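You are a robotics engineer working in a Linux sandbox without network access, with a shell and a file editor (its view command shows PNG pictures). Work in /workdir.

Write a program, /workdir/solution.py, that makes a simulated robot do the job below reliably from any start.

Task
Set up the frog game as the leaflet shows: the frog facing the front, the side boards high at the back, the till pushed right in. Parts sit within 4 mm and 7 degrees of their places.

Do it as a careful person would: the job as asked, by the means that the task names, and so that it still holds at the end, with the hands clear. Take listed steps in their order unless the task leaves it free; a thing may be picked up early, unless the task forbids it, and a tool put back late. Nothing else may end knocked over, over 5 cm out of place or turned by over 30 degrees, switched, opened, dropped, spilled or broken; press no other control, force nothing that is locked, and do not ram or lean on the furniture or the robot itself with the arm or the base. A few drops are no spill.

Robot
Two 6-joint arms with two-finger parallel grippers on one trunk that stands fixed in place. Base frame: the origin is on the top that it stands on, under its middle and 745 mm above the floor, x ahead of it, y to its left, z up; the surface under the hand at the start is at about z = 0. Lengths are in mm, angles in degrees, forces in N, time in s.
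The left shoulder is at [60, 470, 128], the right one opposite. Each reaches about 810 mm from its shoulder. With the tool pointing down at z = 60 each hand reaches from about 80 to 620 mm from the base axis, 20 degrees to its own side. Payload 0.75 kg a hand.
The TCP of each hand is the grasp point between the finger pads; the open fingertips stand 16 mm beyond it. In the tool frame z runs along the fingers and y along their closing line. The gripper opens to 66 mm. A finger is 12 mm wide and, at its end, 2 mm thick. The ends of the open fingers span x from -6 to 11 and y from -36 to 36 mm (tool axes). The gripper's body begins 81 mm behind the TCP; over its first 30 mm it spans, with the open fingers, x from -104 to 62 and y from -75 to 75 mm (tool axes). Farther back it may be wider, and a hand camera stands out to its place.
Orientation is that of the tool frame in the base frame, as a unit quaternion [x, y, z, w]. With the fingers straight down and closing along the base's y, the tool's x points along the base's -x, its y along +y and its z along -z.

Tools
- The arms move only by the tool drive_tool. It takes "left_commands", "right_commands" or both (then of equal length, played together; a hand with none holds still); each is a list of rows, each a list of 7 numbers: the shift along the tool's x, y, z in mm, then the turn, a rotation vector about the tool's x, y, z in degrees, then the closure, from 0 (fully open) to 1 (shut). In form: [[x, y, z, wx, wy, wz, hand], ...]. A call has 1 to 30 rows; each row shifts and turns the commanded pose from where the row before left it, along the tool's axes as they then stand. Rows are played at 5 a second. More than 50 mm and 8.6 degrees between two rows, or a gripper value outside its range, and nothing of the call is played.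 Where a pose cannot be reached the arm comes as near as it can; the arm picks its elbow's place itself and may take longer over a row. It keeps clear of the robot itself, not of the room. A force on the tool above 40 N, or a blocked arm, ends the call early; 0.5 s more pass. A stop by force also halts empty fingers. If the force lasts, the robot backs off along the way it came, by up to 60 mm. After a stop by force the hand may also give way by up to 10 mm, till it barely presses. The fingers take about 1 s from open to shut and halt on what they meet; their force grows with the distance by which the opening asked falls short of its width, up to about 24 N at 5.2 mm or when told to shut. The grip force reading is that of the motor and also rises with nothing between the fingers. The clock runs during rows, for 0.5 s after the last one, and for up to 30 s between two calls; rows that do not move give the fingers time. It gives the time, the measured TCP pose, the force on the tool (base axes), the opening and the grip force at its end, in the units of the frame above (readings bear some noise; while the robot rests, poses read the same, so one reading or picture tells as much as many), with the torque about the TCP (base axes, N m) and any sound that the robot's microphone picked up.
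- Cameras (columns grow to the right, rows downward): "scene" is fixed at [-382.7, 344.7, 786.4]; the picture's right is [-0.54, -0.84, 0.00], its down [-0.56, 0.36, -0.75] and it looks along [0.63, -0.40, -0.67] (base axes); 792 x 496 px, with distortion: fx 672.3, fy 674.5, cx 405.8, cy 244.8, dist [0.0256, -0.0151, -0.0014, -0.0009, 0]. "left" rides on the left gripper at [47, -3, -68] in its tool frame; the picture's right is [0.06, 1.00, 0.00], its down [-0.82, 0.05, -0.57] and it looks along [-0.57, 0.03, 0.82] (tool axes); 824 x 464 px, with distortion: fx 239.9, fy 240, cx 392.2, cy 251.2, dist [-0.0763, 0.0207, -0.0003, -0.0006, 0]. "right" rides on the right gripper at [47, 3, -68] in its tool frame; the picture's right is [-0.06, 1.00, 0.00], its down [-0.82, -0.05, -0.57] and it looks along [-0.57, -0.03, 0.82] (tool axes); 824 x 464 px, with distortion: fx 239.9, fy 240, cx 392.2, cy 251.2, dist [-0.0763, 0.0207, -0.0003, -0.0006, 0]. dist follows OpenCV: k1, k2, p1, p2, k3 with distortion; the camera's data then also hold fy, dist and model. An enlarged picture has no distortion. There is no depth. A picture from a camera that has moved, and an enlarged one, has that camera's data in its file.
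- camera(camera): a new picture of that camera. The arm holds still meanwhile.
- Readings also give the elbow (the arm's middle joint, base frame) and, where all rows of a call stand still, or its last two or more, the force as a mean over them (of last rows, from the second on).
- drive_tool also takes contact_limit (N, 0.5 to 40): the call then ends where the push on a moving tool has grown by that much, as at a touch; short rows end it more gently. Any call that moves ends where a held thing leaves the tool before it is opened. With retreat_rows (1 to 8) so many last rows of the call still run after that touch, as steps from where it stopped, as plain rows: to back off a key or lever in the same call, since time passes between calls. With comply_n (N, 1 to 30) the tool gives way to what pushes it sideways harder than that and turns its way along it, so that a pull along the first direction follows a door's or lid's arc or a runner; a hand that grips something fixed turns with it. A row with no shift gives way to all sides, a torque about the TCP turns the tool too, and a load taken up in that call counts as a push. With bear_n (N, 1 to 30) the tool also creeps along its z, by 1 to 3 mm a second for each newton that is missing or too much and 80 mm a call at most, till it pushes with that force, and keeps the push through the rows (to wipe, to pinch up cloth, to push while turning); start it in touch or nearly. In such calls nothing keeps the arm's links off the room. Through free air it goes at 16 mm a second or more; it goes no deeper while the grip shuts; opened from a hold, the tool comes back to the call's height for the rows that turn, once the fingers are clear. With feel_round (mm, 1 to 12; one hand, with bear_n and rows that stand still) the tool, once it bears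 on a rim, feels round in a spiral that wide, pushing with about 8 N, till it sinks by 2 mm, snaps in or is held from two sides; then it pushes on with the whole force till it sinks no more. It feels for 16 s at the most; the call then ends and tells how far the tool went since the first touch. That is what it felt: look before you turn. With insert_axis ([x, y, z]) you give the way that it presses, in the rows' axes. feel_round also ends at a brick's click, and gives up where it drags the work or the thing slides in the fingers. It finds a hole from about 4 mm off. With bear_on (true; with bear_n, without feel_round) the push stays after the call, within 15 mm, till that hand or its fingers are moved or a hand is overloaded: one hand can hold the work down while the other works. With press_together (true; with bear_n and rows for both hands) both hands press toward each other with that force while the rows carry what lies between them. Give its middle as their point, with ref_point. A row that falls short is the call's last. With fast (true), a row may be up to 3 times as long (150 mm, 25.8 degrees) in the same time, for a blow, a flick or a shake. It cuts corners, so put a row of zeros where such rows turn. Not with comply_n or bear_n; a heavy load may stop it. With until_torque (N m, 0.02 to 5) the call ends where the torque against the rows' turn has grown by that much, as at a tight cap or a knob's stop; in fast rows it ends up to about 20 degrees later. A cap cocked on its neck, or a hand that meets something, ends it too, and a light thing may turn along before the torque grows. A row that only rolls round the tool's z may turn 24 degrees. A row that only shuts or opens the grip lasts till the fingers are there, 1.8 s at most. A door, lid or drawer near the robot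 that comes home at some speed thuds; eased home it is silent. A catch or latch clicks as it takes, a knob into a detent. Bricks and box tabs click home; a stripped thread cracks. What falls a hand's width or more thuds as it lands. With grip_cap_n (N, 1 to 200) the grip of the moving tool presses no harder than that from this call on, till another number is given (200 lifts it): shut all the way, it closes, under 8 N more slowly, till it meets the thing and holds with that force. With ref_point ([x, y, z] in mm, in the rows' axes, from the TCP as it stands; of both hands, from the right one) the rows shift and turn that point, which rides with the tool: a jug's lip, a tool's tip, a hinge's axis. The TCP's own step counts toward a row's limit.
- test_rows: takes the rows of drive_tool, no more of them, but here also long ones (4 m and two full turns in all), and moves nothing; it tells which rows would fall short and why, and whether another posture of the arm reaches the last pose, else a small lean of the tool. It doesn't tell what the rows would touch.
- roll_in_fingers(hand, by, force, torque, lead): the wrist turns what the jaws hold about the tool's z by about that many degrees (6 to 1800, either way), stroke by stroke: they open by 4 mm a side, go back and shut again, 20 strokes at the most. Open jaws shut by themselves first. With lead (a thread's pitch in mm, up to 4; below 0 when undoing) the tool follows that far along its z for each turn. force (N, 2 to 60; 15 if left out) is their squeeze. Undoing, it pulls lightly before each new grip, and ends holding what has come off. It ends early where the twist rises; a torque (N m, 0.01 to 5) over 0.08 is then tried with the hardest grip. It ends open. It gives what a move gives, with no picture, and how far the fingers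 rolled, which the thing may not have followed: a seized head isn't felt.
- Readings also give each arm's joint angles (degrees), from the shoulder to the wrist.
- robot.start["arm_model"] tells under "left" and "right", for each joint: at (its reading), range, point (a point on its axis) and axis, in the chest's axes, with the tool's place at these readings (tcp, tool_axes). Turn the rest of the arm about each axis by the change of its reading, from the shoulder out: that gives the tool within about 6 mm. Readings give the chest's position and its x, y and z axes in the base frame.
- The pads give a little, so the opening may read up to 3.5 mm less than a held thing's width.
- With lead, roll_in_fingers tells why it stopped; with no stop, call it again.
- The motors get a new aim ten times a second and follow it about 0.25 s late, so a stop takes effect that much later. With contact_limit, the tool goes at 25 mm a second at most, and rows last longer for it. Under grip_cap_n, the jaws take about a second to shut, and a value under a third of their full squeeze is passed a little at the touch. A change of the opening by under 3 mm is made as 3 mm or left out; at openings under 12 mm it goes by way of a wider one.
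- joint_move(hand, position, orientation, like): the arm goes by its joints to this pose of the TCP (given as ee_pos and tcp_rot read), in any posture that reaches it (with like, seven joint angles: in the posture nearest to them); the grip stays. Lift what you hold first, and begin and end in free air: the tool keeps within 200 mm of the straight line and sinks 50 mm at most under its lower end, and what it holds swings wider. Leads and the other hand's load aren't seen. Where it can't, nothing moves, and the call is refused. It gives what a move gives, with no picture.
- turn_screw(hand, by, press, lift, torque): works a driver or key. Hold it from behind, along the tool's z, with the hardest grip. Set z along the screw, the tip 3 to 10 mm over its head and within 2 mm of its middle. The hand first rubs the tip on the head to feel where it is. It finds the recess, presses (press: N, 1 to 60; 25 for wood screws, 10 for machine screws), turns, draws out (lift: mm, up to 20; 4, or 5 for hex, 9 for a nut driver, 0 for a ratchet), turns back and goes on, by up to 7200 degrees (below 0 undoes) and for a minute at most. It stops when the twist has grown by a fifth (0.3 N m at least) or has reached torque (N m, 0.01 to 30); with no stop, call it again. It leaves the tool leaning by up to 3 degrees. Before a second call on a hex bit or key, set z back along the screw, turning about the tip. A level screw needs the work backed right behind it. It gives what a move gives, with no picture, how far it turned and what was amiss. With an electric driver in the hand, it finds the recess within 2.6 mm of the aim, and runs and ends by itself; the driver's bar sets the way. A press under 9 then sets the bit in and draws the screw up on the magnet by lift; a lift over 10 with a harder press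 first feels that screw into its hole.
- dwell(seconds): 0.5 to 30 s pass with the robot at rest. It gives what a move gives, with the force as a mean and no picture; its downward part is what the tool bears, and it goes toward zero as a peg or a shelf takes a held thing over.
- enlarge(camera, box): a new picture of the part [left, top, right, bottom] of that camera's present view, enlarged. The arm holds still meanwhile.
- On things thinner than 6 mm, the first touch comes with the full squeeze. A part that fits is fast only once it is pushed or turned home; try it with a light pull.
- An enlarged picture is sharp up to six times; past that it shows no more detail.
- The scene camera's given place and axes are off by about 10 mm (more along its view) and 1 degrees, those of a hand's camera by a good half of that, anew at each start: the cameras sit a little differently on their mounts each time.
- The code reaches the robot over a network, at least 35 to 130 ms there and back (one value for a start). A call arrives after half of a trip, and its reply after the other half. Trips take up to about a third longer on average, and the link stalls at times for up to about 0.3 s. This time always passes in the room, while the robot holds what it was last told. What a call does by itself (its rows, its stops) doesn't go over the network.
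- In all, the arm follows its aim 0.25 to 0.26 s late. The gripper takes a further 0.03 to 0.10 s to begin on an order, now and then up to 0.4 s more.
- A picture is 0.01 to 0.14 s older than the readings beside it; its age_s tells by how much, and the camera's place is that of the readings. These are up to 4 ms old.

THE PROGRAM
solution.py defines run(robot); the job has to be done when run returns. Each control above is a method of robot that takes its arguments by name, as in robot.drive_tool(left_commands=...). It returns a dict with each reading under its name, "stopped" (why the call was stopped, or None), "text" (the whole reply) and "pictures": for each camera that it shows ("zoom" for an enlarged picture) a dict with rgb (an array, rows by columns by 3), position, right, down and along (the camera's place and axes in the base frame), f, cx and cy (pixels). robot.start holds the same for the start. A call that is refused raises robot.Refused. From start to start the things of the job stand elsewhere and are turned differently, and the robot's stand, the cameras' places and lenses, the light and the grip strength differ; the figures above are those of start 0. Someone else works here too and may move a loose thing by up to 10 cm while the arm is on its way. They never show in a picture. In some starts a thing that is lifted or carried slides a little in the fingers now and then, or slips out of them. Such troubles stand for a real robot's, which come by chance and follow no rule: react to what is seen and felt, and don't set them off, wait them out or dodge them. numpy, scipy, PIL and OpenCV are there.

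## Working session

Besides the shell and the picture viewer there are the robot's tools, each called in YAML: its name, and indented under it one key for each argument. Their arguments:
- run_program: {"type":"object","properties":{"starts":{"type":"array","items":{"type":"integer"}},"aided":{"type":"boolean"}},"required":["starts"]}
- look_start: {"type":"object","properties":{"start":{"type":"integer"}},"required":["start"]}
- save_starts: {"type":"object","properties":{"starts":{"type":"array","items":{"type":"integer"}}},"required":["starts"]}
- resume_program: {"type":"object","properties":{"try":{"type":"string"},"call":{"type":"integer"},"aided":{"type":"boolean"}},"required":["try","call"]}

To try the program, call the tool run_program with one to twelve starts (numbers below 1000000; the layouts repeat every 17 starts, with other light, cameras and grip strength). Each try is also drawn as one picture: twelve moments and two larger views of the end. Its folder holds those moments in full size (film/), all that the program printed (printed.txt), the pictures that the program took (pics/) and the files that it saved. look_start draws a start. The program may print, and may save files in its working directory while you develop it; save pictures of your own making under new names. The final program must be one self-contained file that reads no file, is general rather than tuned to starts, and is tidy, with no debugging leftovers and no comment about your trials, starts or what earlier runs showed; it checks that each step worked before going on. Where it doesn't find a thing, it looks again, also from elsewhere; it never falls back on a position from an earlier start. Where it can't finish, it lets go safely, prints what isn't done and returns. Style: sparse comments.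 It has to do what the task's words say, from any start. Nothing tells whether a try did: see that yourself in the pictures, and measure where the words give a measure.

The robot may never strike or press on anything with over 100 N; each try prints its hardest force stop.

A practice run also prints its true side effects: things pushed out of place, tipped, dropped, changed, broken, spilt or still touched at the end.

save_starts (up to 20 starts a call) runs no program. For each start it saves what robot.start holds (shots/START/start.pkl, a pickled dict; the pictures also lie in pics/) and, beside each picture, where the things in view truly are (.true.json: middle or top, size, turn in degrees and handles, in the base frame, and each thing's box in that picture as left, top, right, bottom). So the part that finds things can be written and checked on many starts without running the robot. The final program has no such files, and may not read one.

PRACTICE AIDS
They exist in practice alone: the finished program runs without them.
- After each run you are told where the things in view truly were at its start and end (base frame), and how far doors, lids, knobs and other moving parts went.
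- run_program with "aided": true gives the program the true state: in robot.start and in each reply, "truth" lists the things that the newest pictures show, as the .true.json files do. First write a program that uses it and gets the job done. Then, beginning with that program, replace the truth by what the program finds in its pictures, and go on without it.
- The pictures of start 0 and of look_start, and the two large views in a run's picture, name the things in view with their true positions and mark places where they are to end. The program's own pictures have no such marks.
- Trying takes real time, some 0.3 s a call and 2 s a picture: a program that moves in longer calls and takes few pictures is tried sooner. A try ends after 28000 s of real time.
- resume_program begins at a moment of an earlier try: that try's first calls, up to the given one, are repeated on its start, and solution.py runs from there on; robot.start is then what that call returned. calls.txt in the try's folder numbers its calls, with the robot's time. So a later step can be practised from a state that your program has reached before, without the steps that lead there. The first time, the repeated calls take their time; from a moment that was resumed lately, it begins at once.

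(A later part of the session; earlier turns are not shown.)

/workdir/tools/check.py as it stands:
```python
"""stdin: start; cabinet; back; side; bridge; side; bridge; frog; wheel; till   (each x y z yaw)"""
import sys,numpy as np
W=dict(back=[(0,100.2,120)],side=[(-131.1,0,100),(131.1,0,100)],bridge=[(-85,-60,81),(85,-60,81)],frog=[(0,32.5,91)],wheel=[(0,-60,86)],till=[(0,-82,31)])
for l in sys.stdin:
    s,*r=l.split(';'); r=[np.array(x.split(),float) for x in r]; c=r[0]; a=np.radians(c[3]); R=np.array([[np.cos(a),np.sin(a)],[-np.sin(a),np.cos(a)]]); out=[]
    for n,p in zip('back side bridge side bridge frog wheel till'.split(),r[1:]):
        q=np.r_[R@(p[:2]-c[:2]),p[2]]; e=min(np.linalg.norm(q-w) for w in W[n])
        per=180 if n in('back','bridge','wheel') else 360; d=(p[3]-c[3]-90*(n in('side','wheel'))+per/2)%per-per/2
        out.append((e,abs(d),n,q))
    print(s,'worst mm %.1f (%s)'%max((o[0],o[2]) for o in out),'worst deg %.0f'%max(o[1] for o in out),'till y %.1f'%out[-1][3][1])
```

run_program:
  starts: [837,838,839,840,841,842,843,844,845,846,847,848]

```text
start 837: the program ran to its end; ended at 970 s after 634 calls; force stops 0; side effects: none; picture: runs/040_start837/film.png
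truly, at the start (base frame, mm): frog game cabinet middle [199.0, -40.0, 48.0], turned -91.0 degrees; arched back board middle [400.0, 191.0, 66.0], turned 27.0 degrees; sloping side board middle [362.0, 266.0, 46.0], turned 27.0 degrees; little bridge middle [270.0, -295.0, 19.0], turned -68.0 degrees; sloping side board middle [381.0, 228.0, 46.0], turned 27.0 degrees; little bridge middle [344.0, -381.0, 19.0], turned -110.0 degrees; brass frog middle [375.0, -282.0, 29.0], turned -61.0 degrees; paddle wheel middle [253.0, -446.0, 15.0], turned -14.0 degrees; token till middle [157.0, -308.0, 21.0], turned -106.0 degrees; board rest middle [381.0, 228.0, 12.0], turned -63.0 degrees; game leaflet middle [537.0, -457.0, 133.0], turned -91.0 degrees
truly, at the end (base frame, mm): frog game cabinet middle [231.0, -62.0, 48.0], turned -76.0 degrees; arched back board middle [328.0, -37.0, 120.0], turned 104.0 degrees; sloping side board middle [200.0, 65.0, 100.0], turned 14.0 degrees; little bridge middle [194.0, -159.0, 81.0], turned 104.0 degrees; sloping side board middle [264.0, -189.0, 100.0], turned 14.0 degrees; little bridge middle [153.0, 6.0, 81.0], turned -76.0 degrees; brass frog middle [263.0, -54.0, 91.0], turned -76.0 degrees; paddle wheel middle [174.0, -78.0, 86.0], turned 14.0 degrees; token till middle [152.0, -82.0, 31.0], turned -76.0 degrees; board rest middle [380.0, 229.0, 12.0], turned -63.0 degrees; game leaflet middle [537.0, -457.0, 133.0], turned -91.0 degrees; brass polish tin middle [565.0, 470.0, 55.0], turned -80.0 degrees
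The frog game is set up.

start 838: the program ran to its end; ended at 1025 s after 648 calls; force stops 0; side effects: none; picture: runs/040_start838/film.png
truly, at the start (base frame, mm): frog game cabinet middle [198.0, -22.0, 48.0], turned -79.0 degrees; arched back board middle [187.0, 233.0, 66.0], turned -31.0 degrees; sloping side board middle [230.0, 305.0, 46.0], turned -31.0 degrees; little bridge middle [291.0, -375.0, 19.0], turned -97.0 degrees; sloping side board middle [209.0, 269.0, 46.0], turned -31.0 degrees; little bridge middle [380.0, -441.0, 19.0], turned -64.0 degrees; brass frog middle [357.0, -271.0, 29.0], turned -112.0 degrees; paddle wheel middle [237.0, -412.0, 15.0], turned 23.0 degrees; token till middle [109.0, -315.0, 21.0], turned -116.0 degrees; game leaflet middle [541.0, -387.0, 133.0], turned -91.0 degrees; board rest middle [209.0, 269.0, 12.0], turned -121.0 degrees
truly, at the end (base frame, mm): frog game cabinet middle [223.0, -34.0, 48.0], turned -67.0 degrees; arched back board middle [315.0, 6.0, 120.0], turned 113.0 degrees; sloping side board middle [174.0, 87.0, 100.0], turned 23.0 degrees; little bridge middle [136.0, 22.0, 81.0], turned -67.0 degrees; sloping side board middle [274.0, -154.0, 100.0], turned 23.0 degrees; little bridge middle [201.0, -135.0, 81.0], turned 113.0 degrees; brass frog middle [254.0, -21.0, 91.0], turned -67.0 degrees; paddle wheel middle [169.0, -58.0, 86.0], turned 23.0 degrees; token till middle [147.0, -66.0, 31.0], turned -67.0 degrees; board rest middle [209.0, 270.0, 12.0], turned -121.0 degrees; game leaflet middle [541.0, -387.0, 133.0], turned -91.0 degrees; brass polish tin middle [565.0, 470.0, 55.0], turned -80.0 degrees
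The frog game is set up.

start 839: the program ran to its end; ended at 1096 s after 728 calls; force stops 0; side effects: none; picture: runs/040_start839/film.png
truly, at the start (base frame, mm): frog game cabinet middle [225.0, 16.0, 48.0], turned -82.0 degrees; arched back board middle [306.0, 236.0, 66.0], turned -10.0 degrees; sloping side board middle [320.0, 319.0, 46.0], turned -10.0 degrees; little bridge middle [235.0, -341.0, 19.0], turned -90.0 degrees; sloping side board middle [313.0, 277.0, 46.0], turned -10.0 degrees; little bridge middle [301.0, -348.0, 19.0], turned -63.0 degrees; brass frog middle [319.0, -244.0, 29.0], turned -99.0 degrees; paddle wheel middle [158.0, -340.0, 15.0], turned -15.0 degrees; token till middle [103.0, -226.0, 21.0], turned -83.0 degrees; board rest middle [313.0, 277.0, 12.0], turned -100.0 degrees; game leaflet middle [475.0, -392.0, 133.0], turned -90.0 degrees; brass polish tin middle [515.0, 520.0, 55.0], turned -80.0 degrees
truly, at the end (base frame, mm): frog game cabinet middle [261.0, -2.0, 48.0], turned -66.0 degrees; arched back board middle [352.0, 39.0, 120.0], turned 114.0 degrees; sloping side board middle [208.0, 118.0, 100.0], turned 24.0 degrees; little bridge middle [240.0, -103.0, 81.0], turned -66.0 degrees; sloping side board middle [313.0, -122.0, 100.0], turned 24.0 degrees; little bridge middle [172.0, 51.0, 81.0], turned -66.0 degrees; brass frog middle [290.0, 11.0, 91.0], turned -66.0 degrees; paddle wheel middle [207.0, -28.0, 86.0], turned 24.0 degrees; token till middle [186.0, -36.0, 31.0], turned -66.0 degrees; board rest middle [313.0, 279.0, 12.0], turned -100.0 degrees; game leaflet middle [475.0, -392.0, 133.0], turned -90.0 degrees; brass polish tin middle [515.0, 520.0,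 55.0], turned -80.0 degrees
the right arm was stopped: out of reach
the right arm was stopped: out of reach
the till is not where it was
The frog game is set up.

start 840: the program ran to its end; ended at 975 s after 627 calls; force stops 0; side effects: none; picture: runs/040_start840/film.png
truly, at the start (base frame, mm): frog game cabinet middle [241.0, -5.0, 48.0], turned -83.0 degrees; arched back board middle [223.0, 217.0, 66.0], turned 3.0 degrees; sloping side board middle [219.0, 301.0, 46.0], turned 3.0 degrees; little bridge middle [324.0, -339.0, 19.0], turned -102.0 degrees; sloping side board middle [221.0, 259.0, 46.0], turned 3.0 degrees; little bridge middle [310.0, -451.0, 19.0], turned -77.0 degrees; brass frog middle [380.0, -208.0, 29.0], turned -77.0 degrees; paddle wheel middle [235.0, -433.0, 15.0], turned -38.0 degrees; token till middle [120.0, -280.0, 21.0], turned -105.0 degrees; board rest middle [221.0, 259.0, 12.0], turned -87.0 degrees; game leaflet middle [539.0, -448.0, 133.0], turned -88.0 degrees
truly, at the end (base frame, mm): frog game cabinet middle [269.0, -16.0, 48.0], turned -71.0 degrees; arched back board middle [363.0, 15.0, 120.0], turned 109.0 degrees; sloping side board middle [227.0, 108.0, 100.0], turned 19.0 degrees; little bridge middle [185.0, 44.0, 81.0], turned -71.0 degrees; sloping side board middle [311.0, -140.0, 100.0], turned 19.0 degrees; little bridge middle [239.0, -116.0, 81.0], turned 109.0 degrees; brass frog middle [300.0, -5.0, 91.0], turned -71.0 degrees; paddle wheel middle [212.0, -35.0, 86.0], turned 19.0 degrees; token till middle [191.0, -44.0, 31.0], turned -71.0 degrees; board rest middle [221.0, 261.0, 12.0], turned -87.0 degrees; game leaflet middle [539.0, -448.0, 133.0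], turned -88.0 degrees; brass polish tin middle [565.0, 470.0, 55.0], turned -80.0 degrees
the till is not where it was
The frog game is set up.

start 841: the program ran to its end; ended at 996 s after 627 calls; force stops 0; side effects: none; picture: runs/040_start841/film.png
truly, at the start (base frame, mm): frog game cabinet middle [186.0, -78.0, 48.0], turned -92.0 degrees; arched back board middle [229.0, 171.0, 66.0], turned -14.0 degrees; sloping side board middle [248.0, 252.0, 46.0], turned -14.0 degrees; little bridge middle [115.0, -328.0, 19.0], turned -73.0 degrees; sloping side board middle [239.0, 212.0, 46.0], turned -14.0 degrees; little bridge middle [326.0, -455.0, 19.0], turned -90.0 degrees; brass frog middle [421.0, -231.0, 29.0], turned -83.0 degrees; paddle wheel middle [267.0, -502.0, 15.0], turned 5.0 degrees; token till middle [262.0, -310.0, 21.0], turned -80.0 degrees; board rest middle [239.0, 212.0, 12.0], turned -104.0 degrees; game leaflet middle [495.0, -502.0, 133.0], turned -90.0 degrees; brass polish tin middle [515.0, 420.0, 55.0], turned -80.0 degrees
truly, at the end (base frame, mm): frog game cabinet middle [204.0, -90.0, 48.0], turned -84.0 degrees; arched back board middle [304.0, -79.0, 120.0], turned 96.0 degrees; sloping side board middle [190.0, 39.0, 100.0], turned 6.0 degrees; little bridge middle [154.0, -182.0, 81.0], turned -84.0 degrees; sloping side board middle [219.0, -221.0, 100.0], turned 6.0 degrees; little bridge middle [135.0, -13.0, 81.0], turned -84.0 degrees; brass frog middle [237.0, -87.0, 91.0], turned -84.0 degrees; paddle wheel middle [145.0, -97.0, 86.0], turned 6.0 degrees; token till middle [123.0, -100.0, 31.0], turned -84.0 degrees; board rest middle [239.0, 212.0, 12.0], turned -104.0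 degrees; game leaflet middle [495.0, -502.0, 133.0], turned -90.0 degrees; brass polish tin middle [515.0, 420.0, 55.0], turned -80.0 degrees
The frog game is set up.

start 842: the program ran to its end; ended at 1038 s after 662 calls; force stops 0; side effects: none; picture: runs/040_start842/film.png
truly, at the start (base frame, mm): frog game cabinet middle [180.0, -50.0, 48.0], turned -90.0 degrees; arched back board middle [392.0, 219.0, 66.0], turned 36.0 degrees; sloping side board middle [343.0, 287.0, 46.0], turned 36.0 degrees; little bridge middle [304.0, -407.0, 19.0], turned -86.0 degrees; sloping side board middle [368.0, 253.0, 46.0], turned 36.0 degrees; little bridge middle [323.0, -282.0, 19.0], turned -89.0 degrees; brass frog middle [370.0, -155.0, 29.0], turned -77.0 degrees; paddle wheel middle [223.0, -448.0, 15.0], turned 0.0 degrees; token till middle [188.0, -298.0, 21.0], turned -101.0 degrees; board rest middle [368.0, 253.0, 12.0], turned -54.0 degrees; game leaflet middle [530.0, -422.0, 133.0], turned -85.0 degrees; brass polish tin middle [565.0, 470.0, 55.0], turned -80.0 degrees
truly, at the end (base frame, mm): frog game cabinet middle [206.0, -69.0, 48.0], turned -77.0 degrees; arched back board middle [303.0, -45.0, 120.0], turned 104.0 degrees; sloping side board middle [177.0, 58.0, 100.0], turned 13.0 degrees; little bridge middle [168.0, -166.0, 81.0], turned -77.0 degrees; sloping side board middle [237.0, -197.0, 100.0], turned 14.0 degrees; little bridge middle [129.0, -1.0, 81.0], turned -77.0 degrees; brass frog middle [238.0, -62.0, 91.0], turned -76.0 degrees; paddle wheel middle [149.0, -85.0, 86.0], turned 13.0 degrees; token till middle [127.0, -89.0, 31.0], turned -77.0 degrees; board rest middle [366.0, 255.0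, 12.0], turned -54.0 degrees; game leaflet middle [530.0, -422.0, 133.0], turned -85.0 degrees; brass polish tin middle [565.0, 470.0, 55.0], turned -80.0 degrees
The frog game is set up.

start 843: the program ran to its end; ended at 979 s after 617 calls; force stops 0; side effects: none; picture: runs/040_start843/film.png
truly, at the start (base frame, mm): frog game cabinet middle [210.0, -31.0, 48.0], turned -84.0 degrees; arched back board middle [336.0, 212.0, 66.0], turned 35.0 degrees; sloping side board middle [288.0, 281.0, 46.0], turned 35.0 degrees; little bridge middle [293.0, -327.0, 19.0], turned -77.0 degrees; sloping side board middle [312.0, 247.0, 46.0], turned 35.0 degrees; little bridge middle [329.0, -456.0, 19.0], turned -123.0 degrees; brass frog middle [372.0, -300.0, 29.0], turned -79.0 degrees; paddle wheel middle [215.0, -436.0, 15.0], turned 25.0 degrees; token till middle [131.0, -283.0, 21.0], turned -103.0 degrees; board rest middle [312.0, 247.0, 12.0], turned -55.0 degrees; game leaflet middle [533.0, -410.0, 133.0], turned -90.0 degrees
truly, at the end (base frame, mm): frog game cabinet middle [236.0, -44.0, 48.0], turned -72.0 degrees; arched back board middle [330.0, -12.0, 120.0], turned 109.0 degrees; sloping side board middle [195.0, 80.0, 100.0], turned 18.0 degrees; little bridge middle [152.0, 17.0, 81.0], turned -72.0 degrees; sloping side board middle [277.0, -169.0, 100.0], turned 19.0 degrees; little bridge middle [206.0, -143.0, 81.0], turned -72.0 degrees; brass frog middle [266.0, -35.0, 91.0], turned -71.0 degrees; paddle wheel middle [180.0, -65.0, 86.0], turned 18.0 degrees; token till middle [158.0, -71.0, 31.0], turned -72.0 degrees; board rest middle [311.0, 248.0, 12.0], turned -55.0 degrees; game leaflet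 middle [533.0, -410.0, 133.0], turned -90.0 degrees; brass polish tin middle [565.0, 470.0, 55.0], turned -80.0 degrees
The frog game is set up.

start 844: the program ran to its end; ended at 1110 s after 701 calls; force stops 0; side effects: none; picture: runs/040_start844/film.png
truly, at the start (base frame, mm): frog game cabinet middle [234.0, -32.0, 48.0], turned -73.0 degrees; arched back board middle [405.0, 237.0, 66.0], turned -8.0 degrees; sloping side board middle [417.0, 320.0, 46.0], turned -8.0 degrees; little bridge middle [352.0, -303.0, 19.0], turned -84.0 degrees; sloping side board middle [411.0, 279.0, 46.0], turned -8.0 degrees; little bridge middle [413.0, -412.0, 19.0], turned -63.0 degrees; brass frog middle [423.0, -252.0, 29.0], turned -74.0 degrees; paddle wheel middle [291.0, -461.0, 15.0], turned 23.0 degrees; token till middle [230.0, -316.0, 21.0], turned -95.0 degrees; board rest middle [411.0, 279.0, 12.0], turned -98.0 degrees; game leaflet middle [589.0, -456.0, 133.0], turned -91.0 degrees
truly, at the end (base frame, mm): frog game cabinet middle [241.0, -35.0, 48.0], turned -70.0 degrees; arched back board middle [334.0, -1.0, 120.0], turned 110.0 degrees; sloping side board middle [197.0, 88.0, 100.0], turned 20.0 degrees; little bridge middle [156.0, 24.0, 81.0], turned -70.0 degrees; sloping side board middle [285.0, -159.0, 100.0], turned 20.0 degrees; little bridge middle [213.0, -136.0, 81.0], turned 110.0 degrees; brass frog middle [271.0, -24.0, 91.0], turned -70.0 degrees; paddle wheel middle [185.0, -55.0, 86.0], turned 20.0 degrees; token till middle [164.0, -64.0, 31.0], turned -70.0 degrees; board rest middle [411.0, 281.0, 12.0], turned -98.0 degrees; game leaflet middle [589.0, -456.0, 133.0], turned -91.0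 degrees; brass polish tin middle [615.0, 470.0, 55.0], turned -80.0 degrees
the right arm was stopped: stopped in row 5 (right hand): the held thing left the tool; the commanded pose is now the measured one
the paddle wheel is not where it was
The frog game is set up.

start 845: the program ran to its end; ended at 1018 s after 641 calls; force stops 0; side effects: none; picture: runs/040_start845/film.png
truly, at the start (base frame, mm): frog game cabinet middle [201.0, -8.0, 48.0], turned -77.0 degrees; arched back board middle [273.0, 249.0, 66.0], turned 21.0 degrees; sloping side board middle [243.0, 327.0, 46.0], turned 21.0 degrees; little bridge middle [292.0, -424.0, 19.0], turned -77.0 degrees; sloping side board middle [258.0, 288.0, 46.0], turned 21.0 degrees; little bridge middle [387.0, -322.0, 19.0], turned -69.0 degrees; brass frog middle [344.0, -229.0, 29.0], turned -63.0 degrees; paddle wheel middle [240.0, -454.0, 15.0], turned -3.0 degrees; token till middle [214.0, -258.0, 21.0], turned -95.0 degrees; board rest middle [258.0, 288.0, 12.0], turned -69.0 degrees; game leaflet middle [536.0, -386.0, 133.0], turned -92.0 degrees
truly, at the end (base frame, mm): frog game cabinet middle [229.0, -20.0, 48.0], turned -65.0 degrees; arched back board middle [319.0, 23.0, 120.0], turned 115.0 degrees; sloping side board middle [174.0, 98.0, 100.0], turned 25.0 degrees; little bridge middle [139.0, 31.0, 81.0], turned -65.0 degrees; sloping side board middle [285.0, -139.0, 100.0], turned 25.0 degrees; little bridge middle [211.0, -122.0, 81.0], turned -65.0 degrees; brass frog middle [259.0, -7.0, 91.0], turned -65.0 degrees; paddle wheel middle [176.0, -47.0, 86.0], turned 25.0 degrees; token till middle [155.0, -56.0, 31.0], turned -65.0 degrees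; board rest middle [258.0, 288.0, 12.0], turned -69.0 degrees; game leaflet middle [536.0, -386.0, 133.0], turned -92.0 degrees; brass polish tin middle [565.0, 470.0, 55.0], turned -80.0 degrees
The frog game is set up.

start 846: the program ran to its end; ended at 1062 s after 674 calls; force stops 0; side effects: none; picture: runs/040_start846/film.png
truly, at the start (base frame, mm): frog game cabinet middle [200.0, -7.0, 48.0], turned -87.0 degrees; arched back board middle [257.0, 225.0, 66.0], turned 26.0 degrees; sloping side board middle [221.0, 300.0, 46.0], turned 26.0 degrees; little bridge middle [198.0, -278.0, 19.0], turned -103.0 degrees; sloping side board middle [239.0, 263.0, 46.0], turned 26.0 degrees; little bridge middle [323.0, -460.0, 19.0], turned -98.0 degrees; brass frog middle [337.0, -277.0, 29.0], turned -113.0 degrees; paddle wheel middle [201.0, -438.0, 15.0], turned 27.0 degrees; token till middle [84.0, -295.0, 21.0], turned -115.0 degrees; board rest middle [239.0, 263.0, 12.0], turned -64.0 degrees; game leaflet middle [519.0, -440.0, 133.0], turned -89.0 degrees; brass polish tin middle [565.0, 470.0, 55.0], turned -80.0 degrees
truly, at the end (base frame, mm): frog game cabinet middle [227.0, -27.0, 48.0], turned -74.0 degrees; arched back board middle [323.0, 2.0, 120.0], turned 106.0 degrees; sloping side board middle [192.0, 100.0, 100.0], turned 16.0 degrees; little bridge middle [193.0, -125.0, 81.0], turned -74.0 degrees; sloping side board middle [262.0, -153.0, 100.0], turned 16.0 degrees; little bridge middle [147.0, 39.0, 81.0], turned -74.0 degrees; brass frog middle [258.0, -17.0, 91.0], turned -74.0 degrees; paddle wheel middle [170.0, -45.0, 86.0], turned 16.0 degrees; token till middle [148.0, -48.0, 31.0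], turned -74.0 degrees; board rest middle [238.0, 265.0, 12.0], turned -64.0 degrees; game leaflet middle [519.0, -440.0, 133.0], turned -89.0 degrees; brass polish tin middle [565.0, 470.0, 55.0], turned -80.0 degrees
The frog game is set up.

start 847: the program ran to its end; ended at 1009 s after 660 calls; force stops 0; side effects: none; picture: runs/040_start847/film.png
truly, at the start (base frame, mm): frog game cabinet middle [232.0, 10.0, 48.0], turned -87.0 degrees; arched back board middle [371.0, 266.0, 66.0], turned -23.0 degrees; sloping side board middle [404.0, 344.0, 46.0], turned -23.0 degrees; little bridge middle [277.0, -315.0, 19.0], turned -86.0 degrees; sloping side board middle [388.0, 305.0, 46.0], turned -23.0 degrees; little bridge middle [407.0, -229.0, 19.0], turned -95.0 degrees; brass frog middle [339.0, -210.0, 29.0], turned -54.0 degrees; paddle wheel middle [325.0, -296.0, 15.0], turned -7.0 degrees; token till middle [184.0, -220.0, 21.0], turned -95.0 degrees; board rest middle [388.0, 305.0, 12.0], turned -113.0 degrees; brass polish tin middle [565.0, 520.0, 55.0], turned -80.0 degrees; game leaflet middle [542.0, -416.0, 133.0], turned -91.0 degrees
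truly, at the end (base frame, mm): frog game cabinet middle [267.0, -12.0, 48.0], turned -70.0 degrees; arched back board middle [361.0, 24.0, 120.0], turned 110.0 degrees; sloping side board middle [223.0, 111.0, 100.0], turned 20.0 degrees; little bridge middle [182.0, 47.0, 81.0], turned -70.0 degrees; sloping side board middle [313.0, -135.0, 100.0], turned 21.0 degrees; little bridge middle [241.0, -112.0, 81.0], turned -70.0 degrees; brass frog middle [298.0, -1.0, 91.0], turned -70.0 degrees; paddle wheel middle [212.0, -34.0, 86.0], turned 20.0 degrees; token till middle [191.0, -41.0, 31.0], turned -70.0 degrees; board rest middle [389.0, 308.0, 12.0], turned -113.0 degrees; game leaflet middle [542.0, -416.0, 133.0], turned -91.0 degrees; brass polish tin middle [565.0, 520.0, 55.0], turned -80.0 degrees
The frog game is set up.

start 848: the program ran to its end; ended at 1212 s after 827 calls; force stops 0; side effects: none; picture: runs/040_start848/film.png
truly, at the start (base frame, mm): frog game cabinet middle [221.0, -15.0, 48.0], turned -78.0 degrees; arched back board middle [398.0, 210.0, 66.0], turned -10.0 degrees; sloping side board middle [412.0, 293.0, 46.0], turned -10.0 degrees; little bridge middle [364.0, -390.0, 19.0], turned -92.0 degrees; sloping side board middle [405.0, 252.0, 46.0], turned -10.0 degrees; little bridge middle [414.0, -350.0, 19.0], turned -117.0 degrees; brass frog middle [411.0, -238.0, 29.0], turned -67.0 degrees; paddle wheel middle [296.0, -460.0, 15.0], turned 10.0 degrees; token till middle [241.0, -300.0, 21.0], turned -116.0 degrees; board rest middle [405.0, 252.0, 12.0], turned -100.0 degrees; game leaflet middle [578.0, -434.0, 133.0], turned -93.0 degrees
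truly, at the end (base frame, mm): frog game cabinet middle [243.0, -25.0, 48.0], turned -68.0 degrees; arched back board middle [335.0, 13.0, 120.0], turned 112.0 degrees; sloping side board middle [194.0, 96.0, 100.0], turned 22.0 degrees; little bridge middle [220.0, -127.0, 81.0], turned -68.0 degrees; sloping side board middle [293.0, -146.0, 100.0], turned 23.0 degrees; little bridge middle [156.0, 31.0, 81.0], turned -68.0 degrees; brass frog middle [274.0, -12.0, 91.0], turned -68.0 degrees; paddle wheel middle [189.0, -49.0, 86.0], turned 22.0 degrees; token till middle [167.0, -57.0, 31.0], turned -68.0 degrees; board rest middle [405.0, 255.0, 12.0], turned -100.0 degrees; game leaflet middle [578.0, -434.0, 133.0], turned -93.0 degrees; brass polish tin middle [615.0, 470.0, 55.0], turned -80.0 degrees
the right side board does not go in
The frog game is set up.
```

```bash
cd /workdir && python tools/check.py <<'E'
837;231 -62 48 -76;328 -37 120 104;200 65 100 14;194 -159 81 104;264 -189 100 14;153 6 81 -76;263 -54 91 -76;174 -78 86 14;152 -82 31 -76
838;223 -34 48 -67;315 6 120 113;174 87 100 23;136 22 81 -67;274 -154 100 23;201 -135 81 113;254 -21 91 -67;169 -58 86 23;147 -66 31 -67
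839;261 -2 48 -66;352 39 120 114;208 118 100 24;240 -103 81 -66;313 -122 100 24;172 51 81 -66;290 11 91 -66;207 -28 86 24;186 -36 31 -66
840;269 -16 48 -71;363 15 120 109;227 108 100 19;185 44 81 -71;311 -140 100 19;239 -116 81 109;300 -5 91 -71;212 -35 86 19;191 -44 31 -71
841;204 -90 48 -84;304 -79 120 96;190 39 100 6;154 -182 81 -84;219 -221 100 6;135 -13 81 -84;237 -87 91 -84;145 -97 86 6;123 -100 31 -84
842;206 -69 48 -77;303 -45 120 104;177 58 100 13;168 -166 81 -77;237 -197 100 14;129 -1 81 -77;238 -62 91 -76;149 -85 86 13;127 -89 31 -77
843;236 -44 48 -72;330 -12 120 109;195 80 100 18;152 17 81 -72;277 -169 100 19;206 -143 81 -72;266 -35 91 -71;180 -65 86 18;158 -71 31 -72
844;241 -35 48 -70;334 -1 120 110;197 88 100 20;156 24 81 -70;285 -159 100 20;213 -136 81 110;271 -24 91 -70;185 -55 86 20;164 -64 31 -70
845;229 -20 48 -65;319 23 120 115;174 98 100 25;139 31 81 -65;285 -139 100 25;211 -122 81 -65;259 -7 91 -65;176 -47 86 25;155 -56 31 -65
846;227 -27 48 -74;323 2 120 106;192 100 100 16;193 -125 81 -74;262 -153 100 16;147 39 81 -74;258 -17 91 -74;170 -45 86 16;148 -48 31 -74
847;267 -12 48 -70;361 24 120 110;223 111 100 20;182 47 81 -70;313 -135 100 21;241 -112 81 -70;298 -1 91 -70;212 -34 86 20;191 -41 31 -70
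848;243 -25 48 -68;335 13 120 112;194 96 100 22;220 -127 81 -68;293 -146 100 23;156 31 81 -68;274 -12 91 -68;189 -49 86 22;167 -57 31 -68
E
for s in 839 840 844 848; do echo == $s; cat runs/040_start$s/printed.txt; grep -n -i "stop\|thud\|sound\|left the" runs/040_start$s/calls.txt | head -12; done; grep -il "thud" runs/040_*/calls.txt; head -5 runs/040_start844/calls.txt | cut -c1-300
```

```text
837 worst mm 1.9 (wheel) worst deg 0 till y -81.5
838 worst mm 2.2 (side) worst deg 0 till y -82.5
839 worst mm 1.8 (wheel) worst deg 0 till y -82.3
840 worst mm 1.8 (back) worst deg 0 till y -82.9
841 worst mm 1.5 (till) worst deg 0 till y -81.6
842 worst mm 2.9 (wheel) worst deg 1 till y -81.5
843 worst mm 2.7 (wheel) worst deg 1 till y -82.5
844 worst mm 1.2 (back) worst deg 0 till y -82.3
845 worst mm 2.1 (wheel) worst deg 0 till y -82.3
846 worst mm 1.6 (till) worst deg 0 till y -81.7
847 worst mm 2.0 (wheel) worst deg 1 till y -81.3
848 worst mm 2.2 (wheel) worst deg 1 till y -82.5
== 839
the right arm was stopped: out of reach
the right arm was stopped: out of reach
the till is not where it was
The frog game is set up.
== 840
the till is not where it was
The frog game is set up.
== 844
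the right arm was stopped: stopped in row 5 (right hand): the held thing left the tool; the commanded pose is now the measured one
the paddle wheel is not where it was
The frog game is set up.
== 848
the right side board does not go in
The frog game is set up.
1 0.9 s joint_move
2 3.7 s drive_tool
3 6.3 s drive_tool
4 7.3 s dwell
5 7.4 s camera
```

View /workdir/runs/040_start848/film.png

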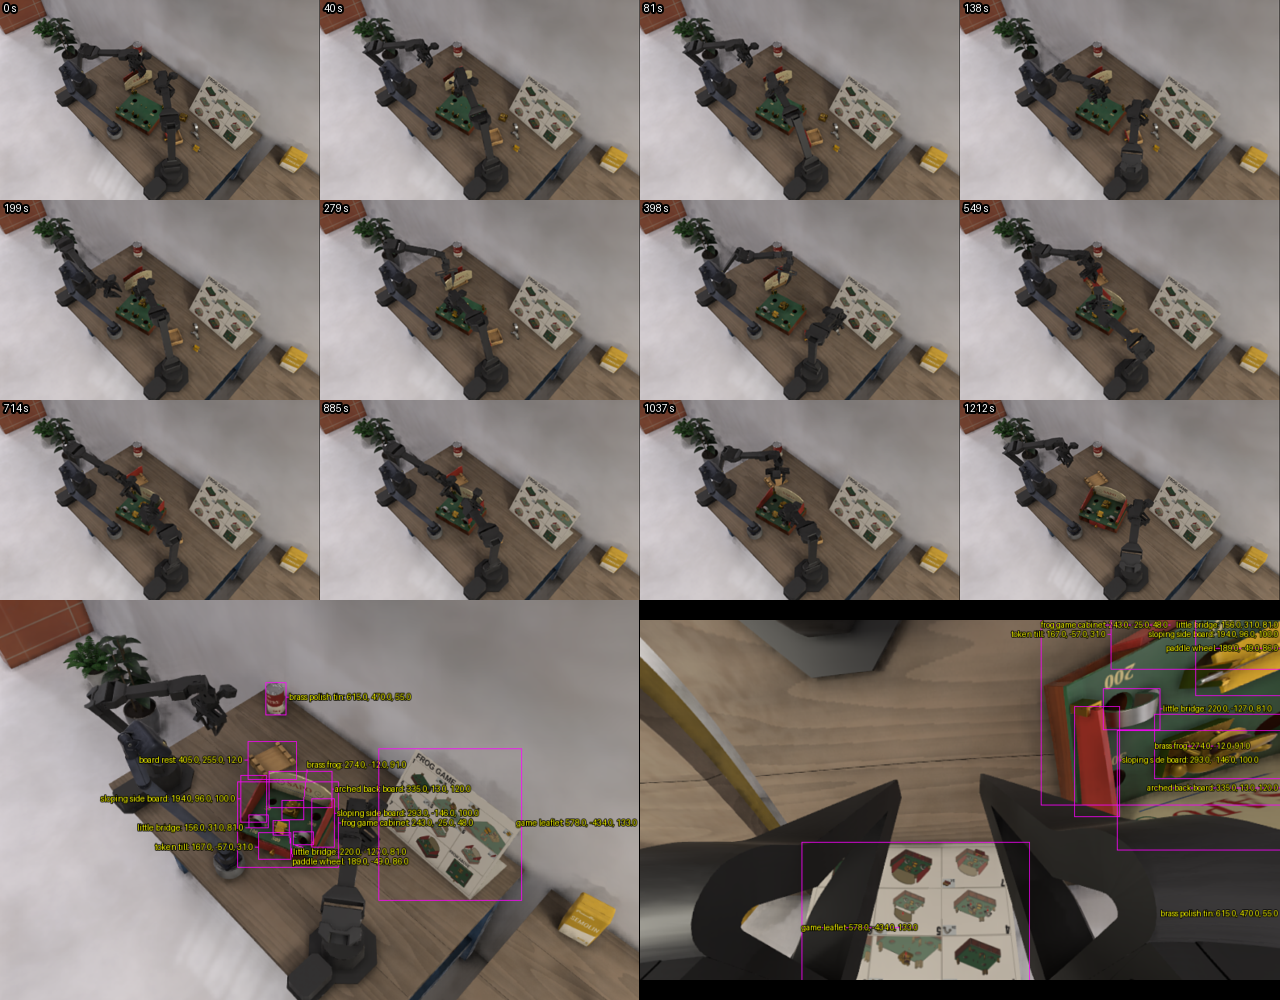

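View /workdir/runs/040_start839/film.png

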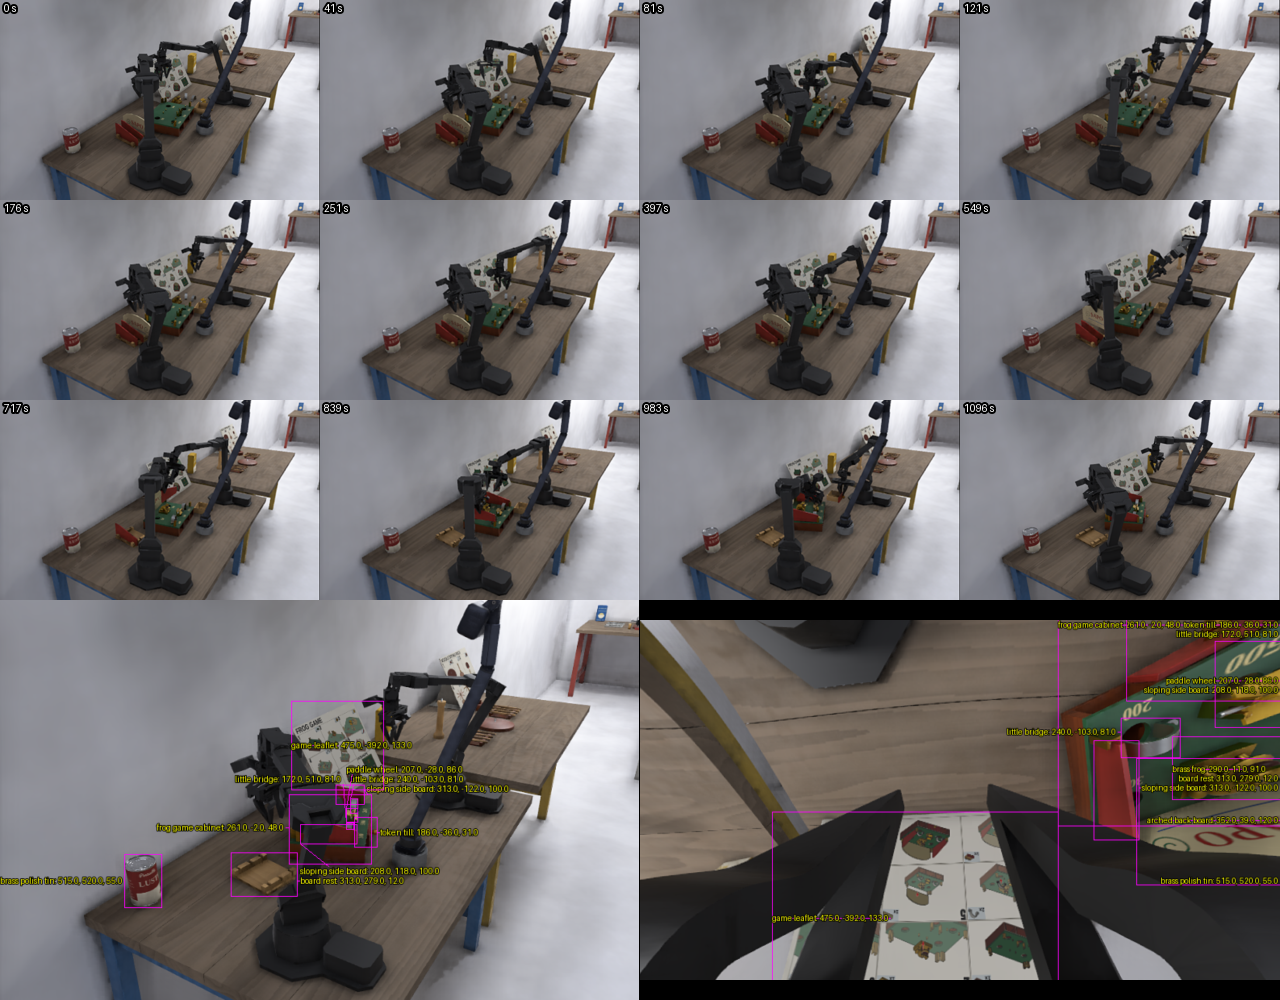

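```bash
cd /workdir && grep -n "is not where it was\|does not go in\|out of reach" solution.py; ls runs/040_start840 ; ls runs/040_start840/pics | wc -l; ls runs/040_start840/pics | grep png | tail -40 | tr '\n' ' '; echo; cat tools/mont.py; ls runs/040_start840/film
```

```text
800:            if reply["stopped"] or "out of reach" in reply["text"]:
802:                raise Trouble(f"the {self.hand} arm was stopped: {reply['stopped'] or 'out of reach'}")
1407:            raise Trouble(f"the {part.name} is not where it was")
1458:            raise Trouble("the cabinet is not where it was")
1673:            raise Trouble(f"the {part.name} does not go in")
calls.txt
film
film.png
pics
printed.txt
solution.py
342
524_left.png 528_right.png 530_left.png 535_right.png 537_left.png 543_right.png 555_right.png 560_right.png 564_right.png 567_right.png 577_right.png 579_left.png 585_right.png 587_left.png 590_right.png 592_left.png 595_right.png 597_left.png 600_right.png 602_left.png 605_right.png 607_left.png 620_right.png 622_left.png 637_right.png 639_left.png 651_right.png 653_left.png 655_right.png 657_left.png 659_right.png 661_left.png 663_right.png 665_left.png 667_right.png 669_left.png 671_right.png 673_left.png 675_right.png 677_left.png 
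import sys
from PIL import Image, ImageDraw
# mont.py out cols scale files...
out=sys.argv[1]; cols=int(sys.argv[2]); sc=float(sys.argv[3]); fs=sys.argv[4:]
ims=[Image.open(f).convert('RGB') for f in fs]
ims=[i.resize((int(i.width*sc),int(i.height*sc)),Image.LANCZOS) for i in ims]
w=max(i.width for i in ims); h=max(i.height for i in ims)
rows=(len(ims)+cols-1)//cols
W=Image.new('RGB',(w*cols,h*rows))
d=ImageDraw.Draw(W)
for k,i in enumerate(ims):
    W.paste(i,((k%cols)*w,(k//cols)*h))
    d.text(((k%cols)*w+3,(k//cols)*h+3),'/'.join(fs[k].split('/')[-1:]),fill=(255,255,0))
W.save(out)
00_0s.png
01_42s.png
02_83s.png
03_125s.png
04_179s.png
05_250s.png
06_311s.png
07_435s.png
08_598s.png
09_740s.png
10_873s.png
11_975s.png
```

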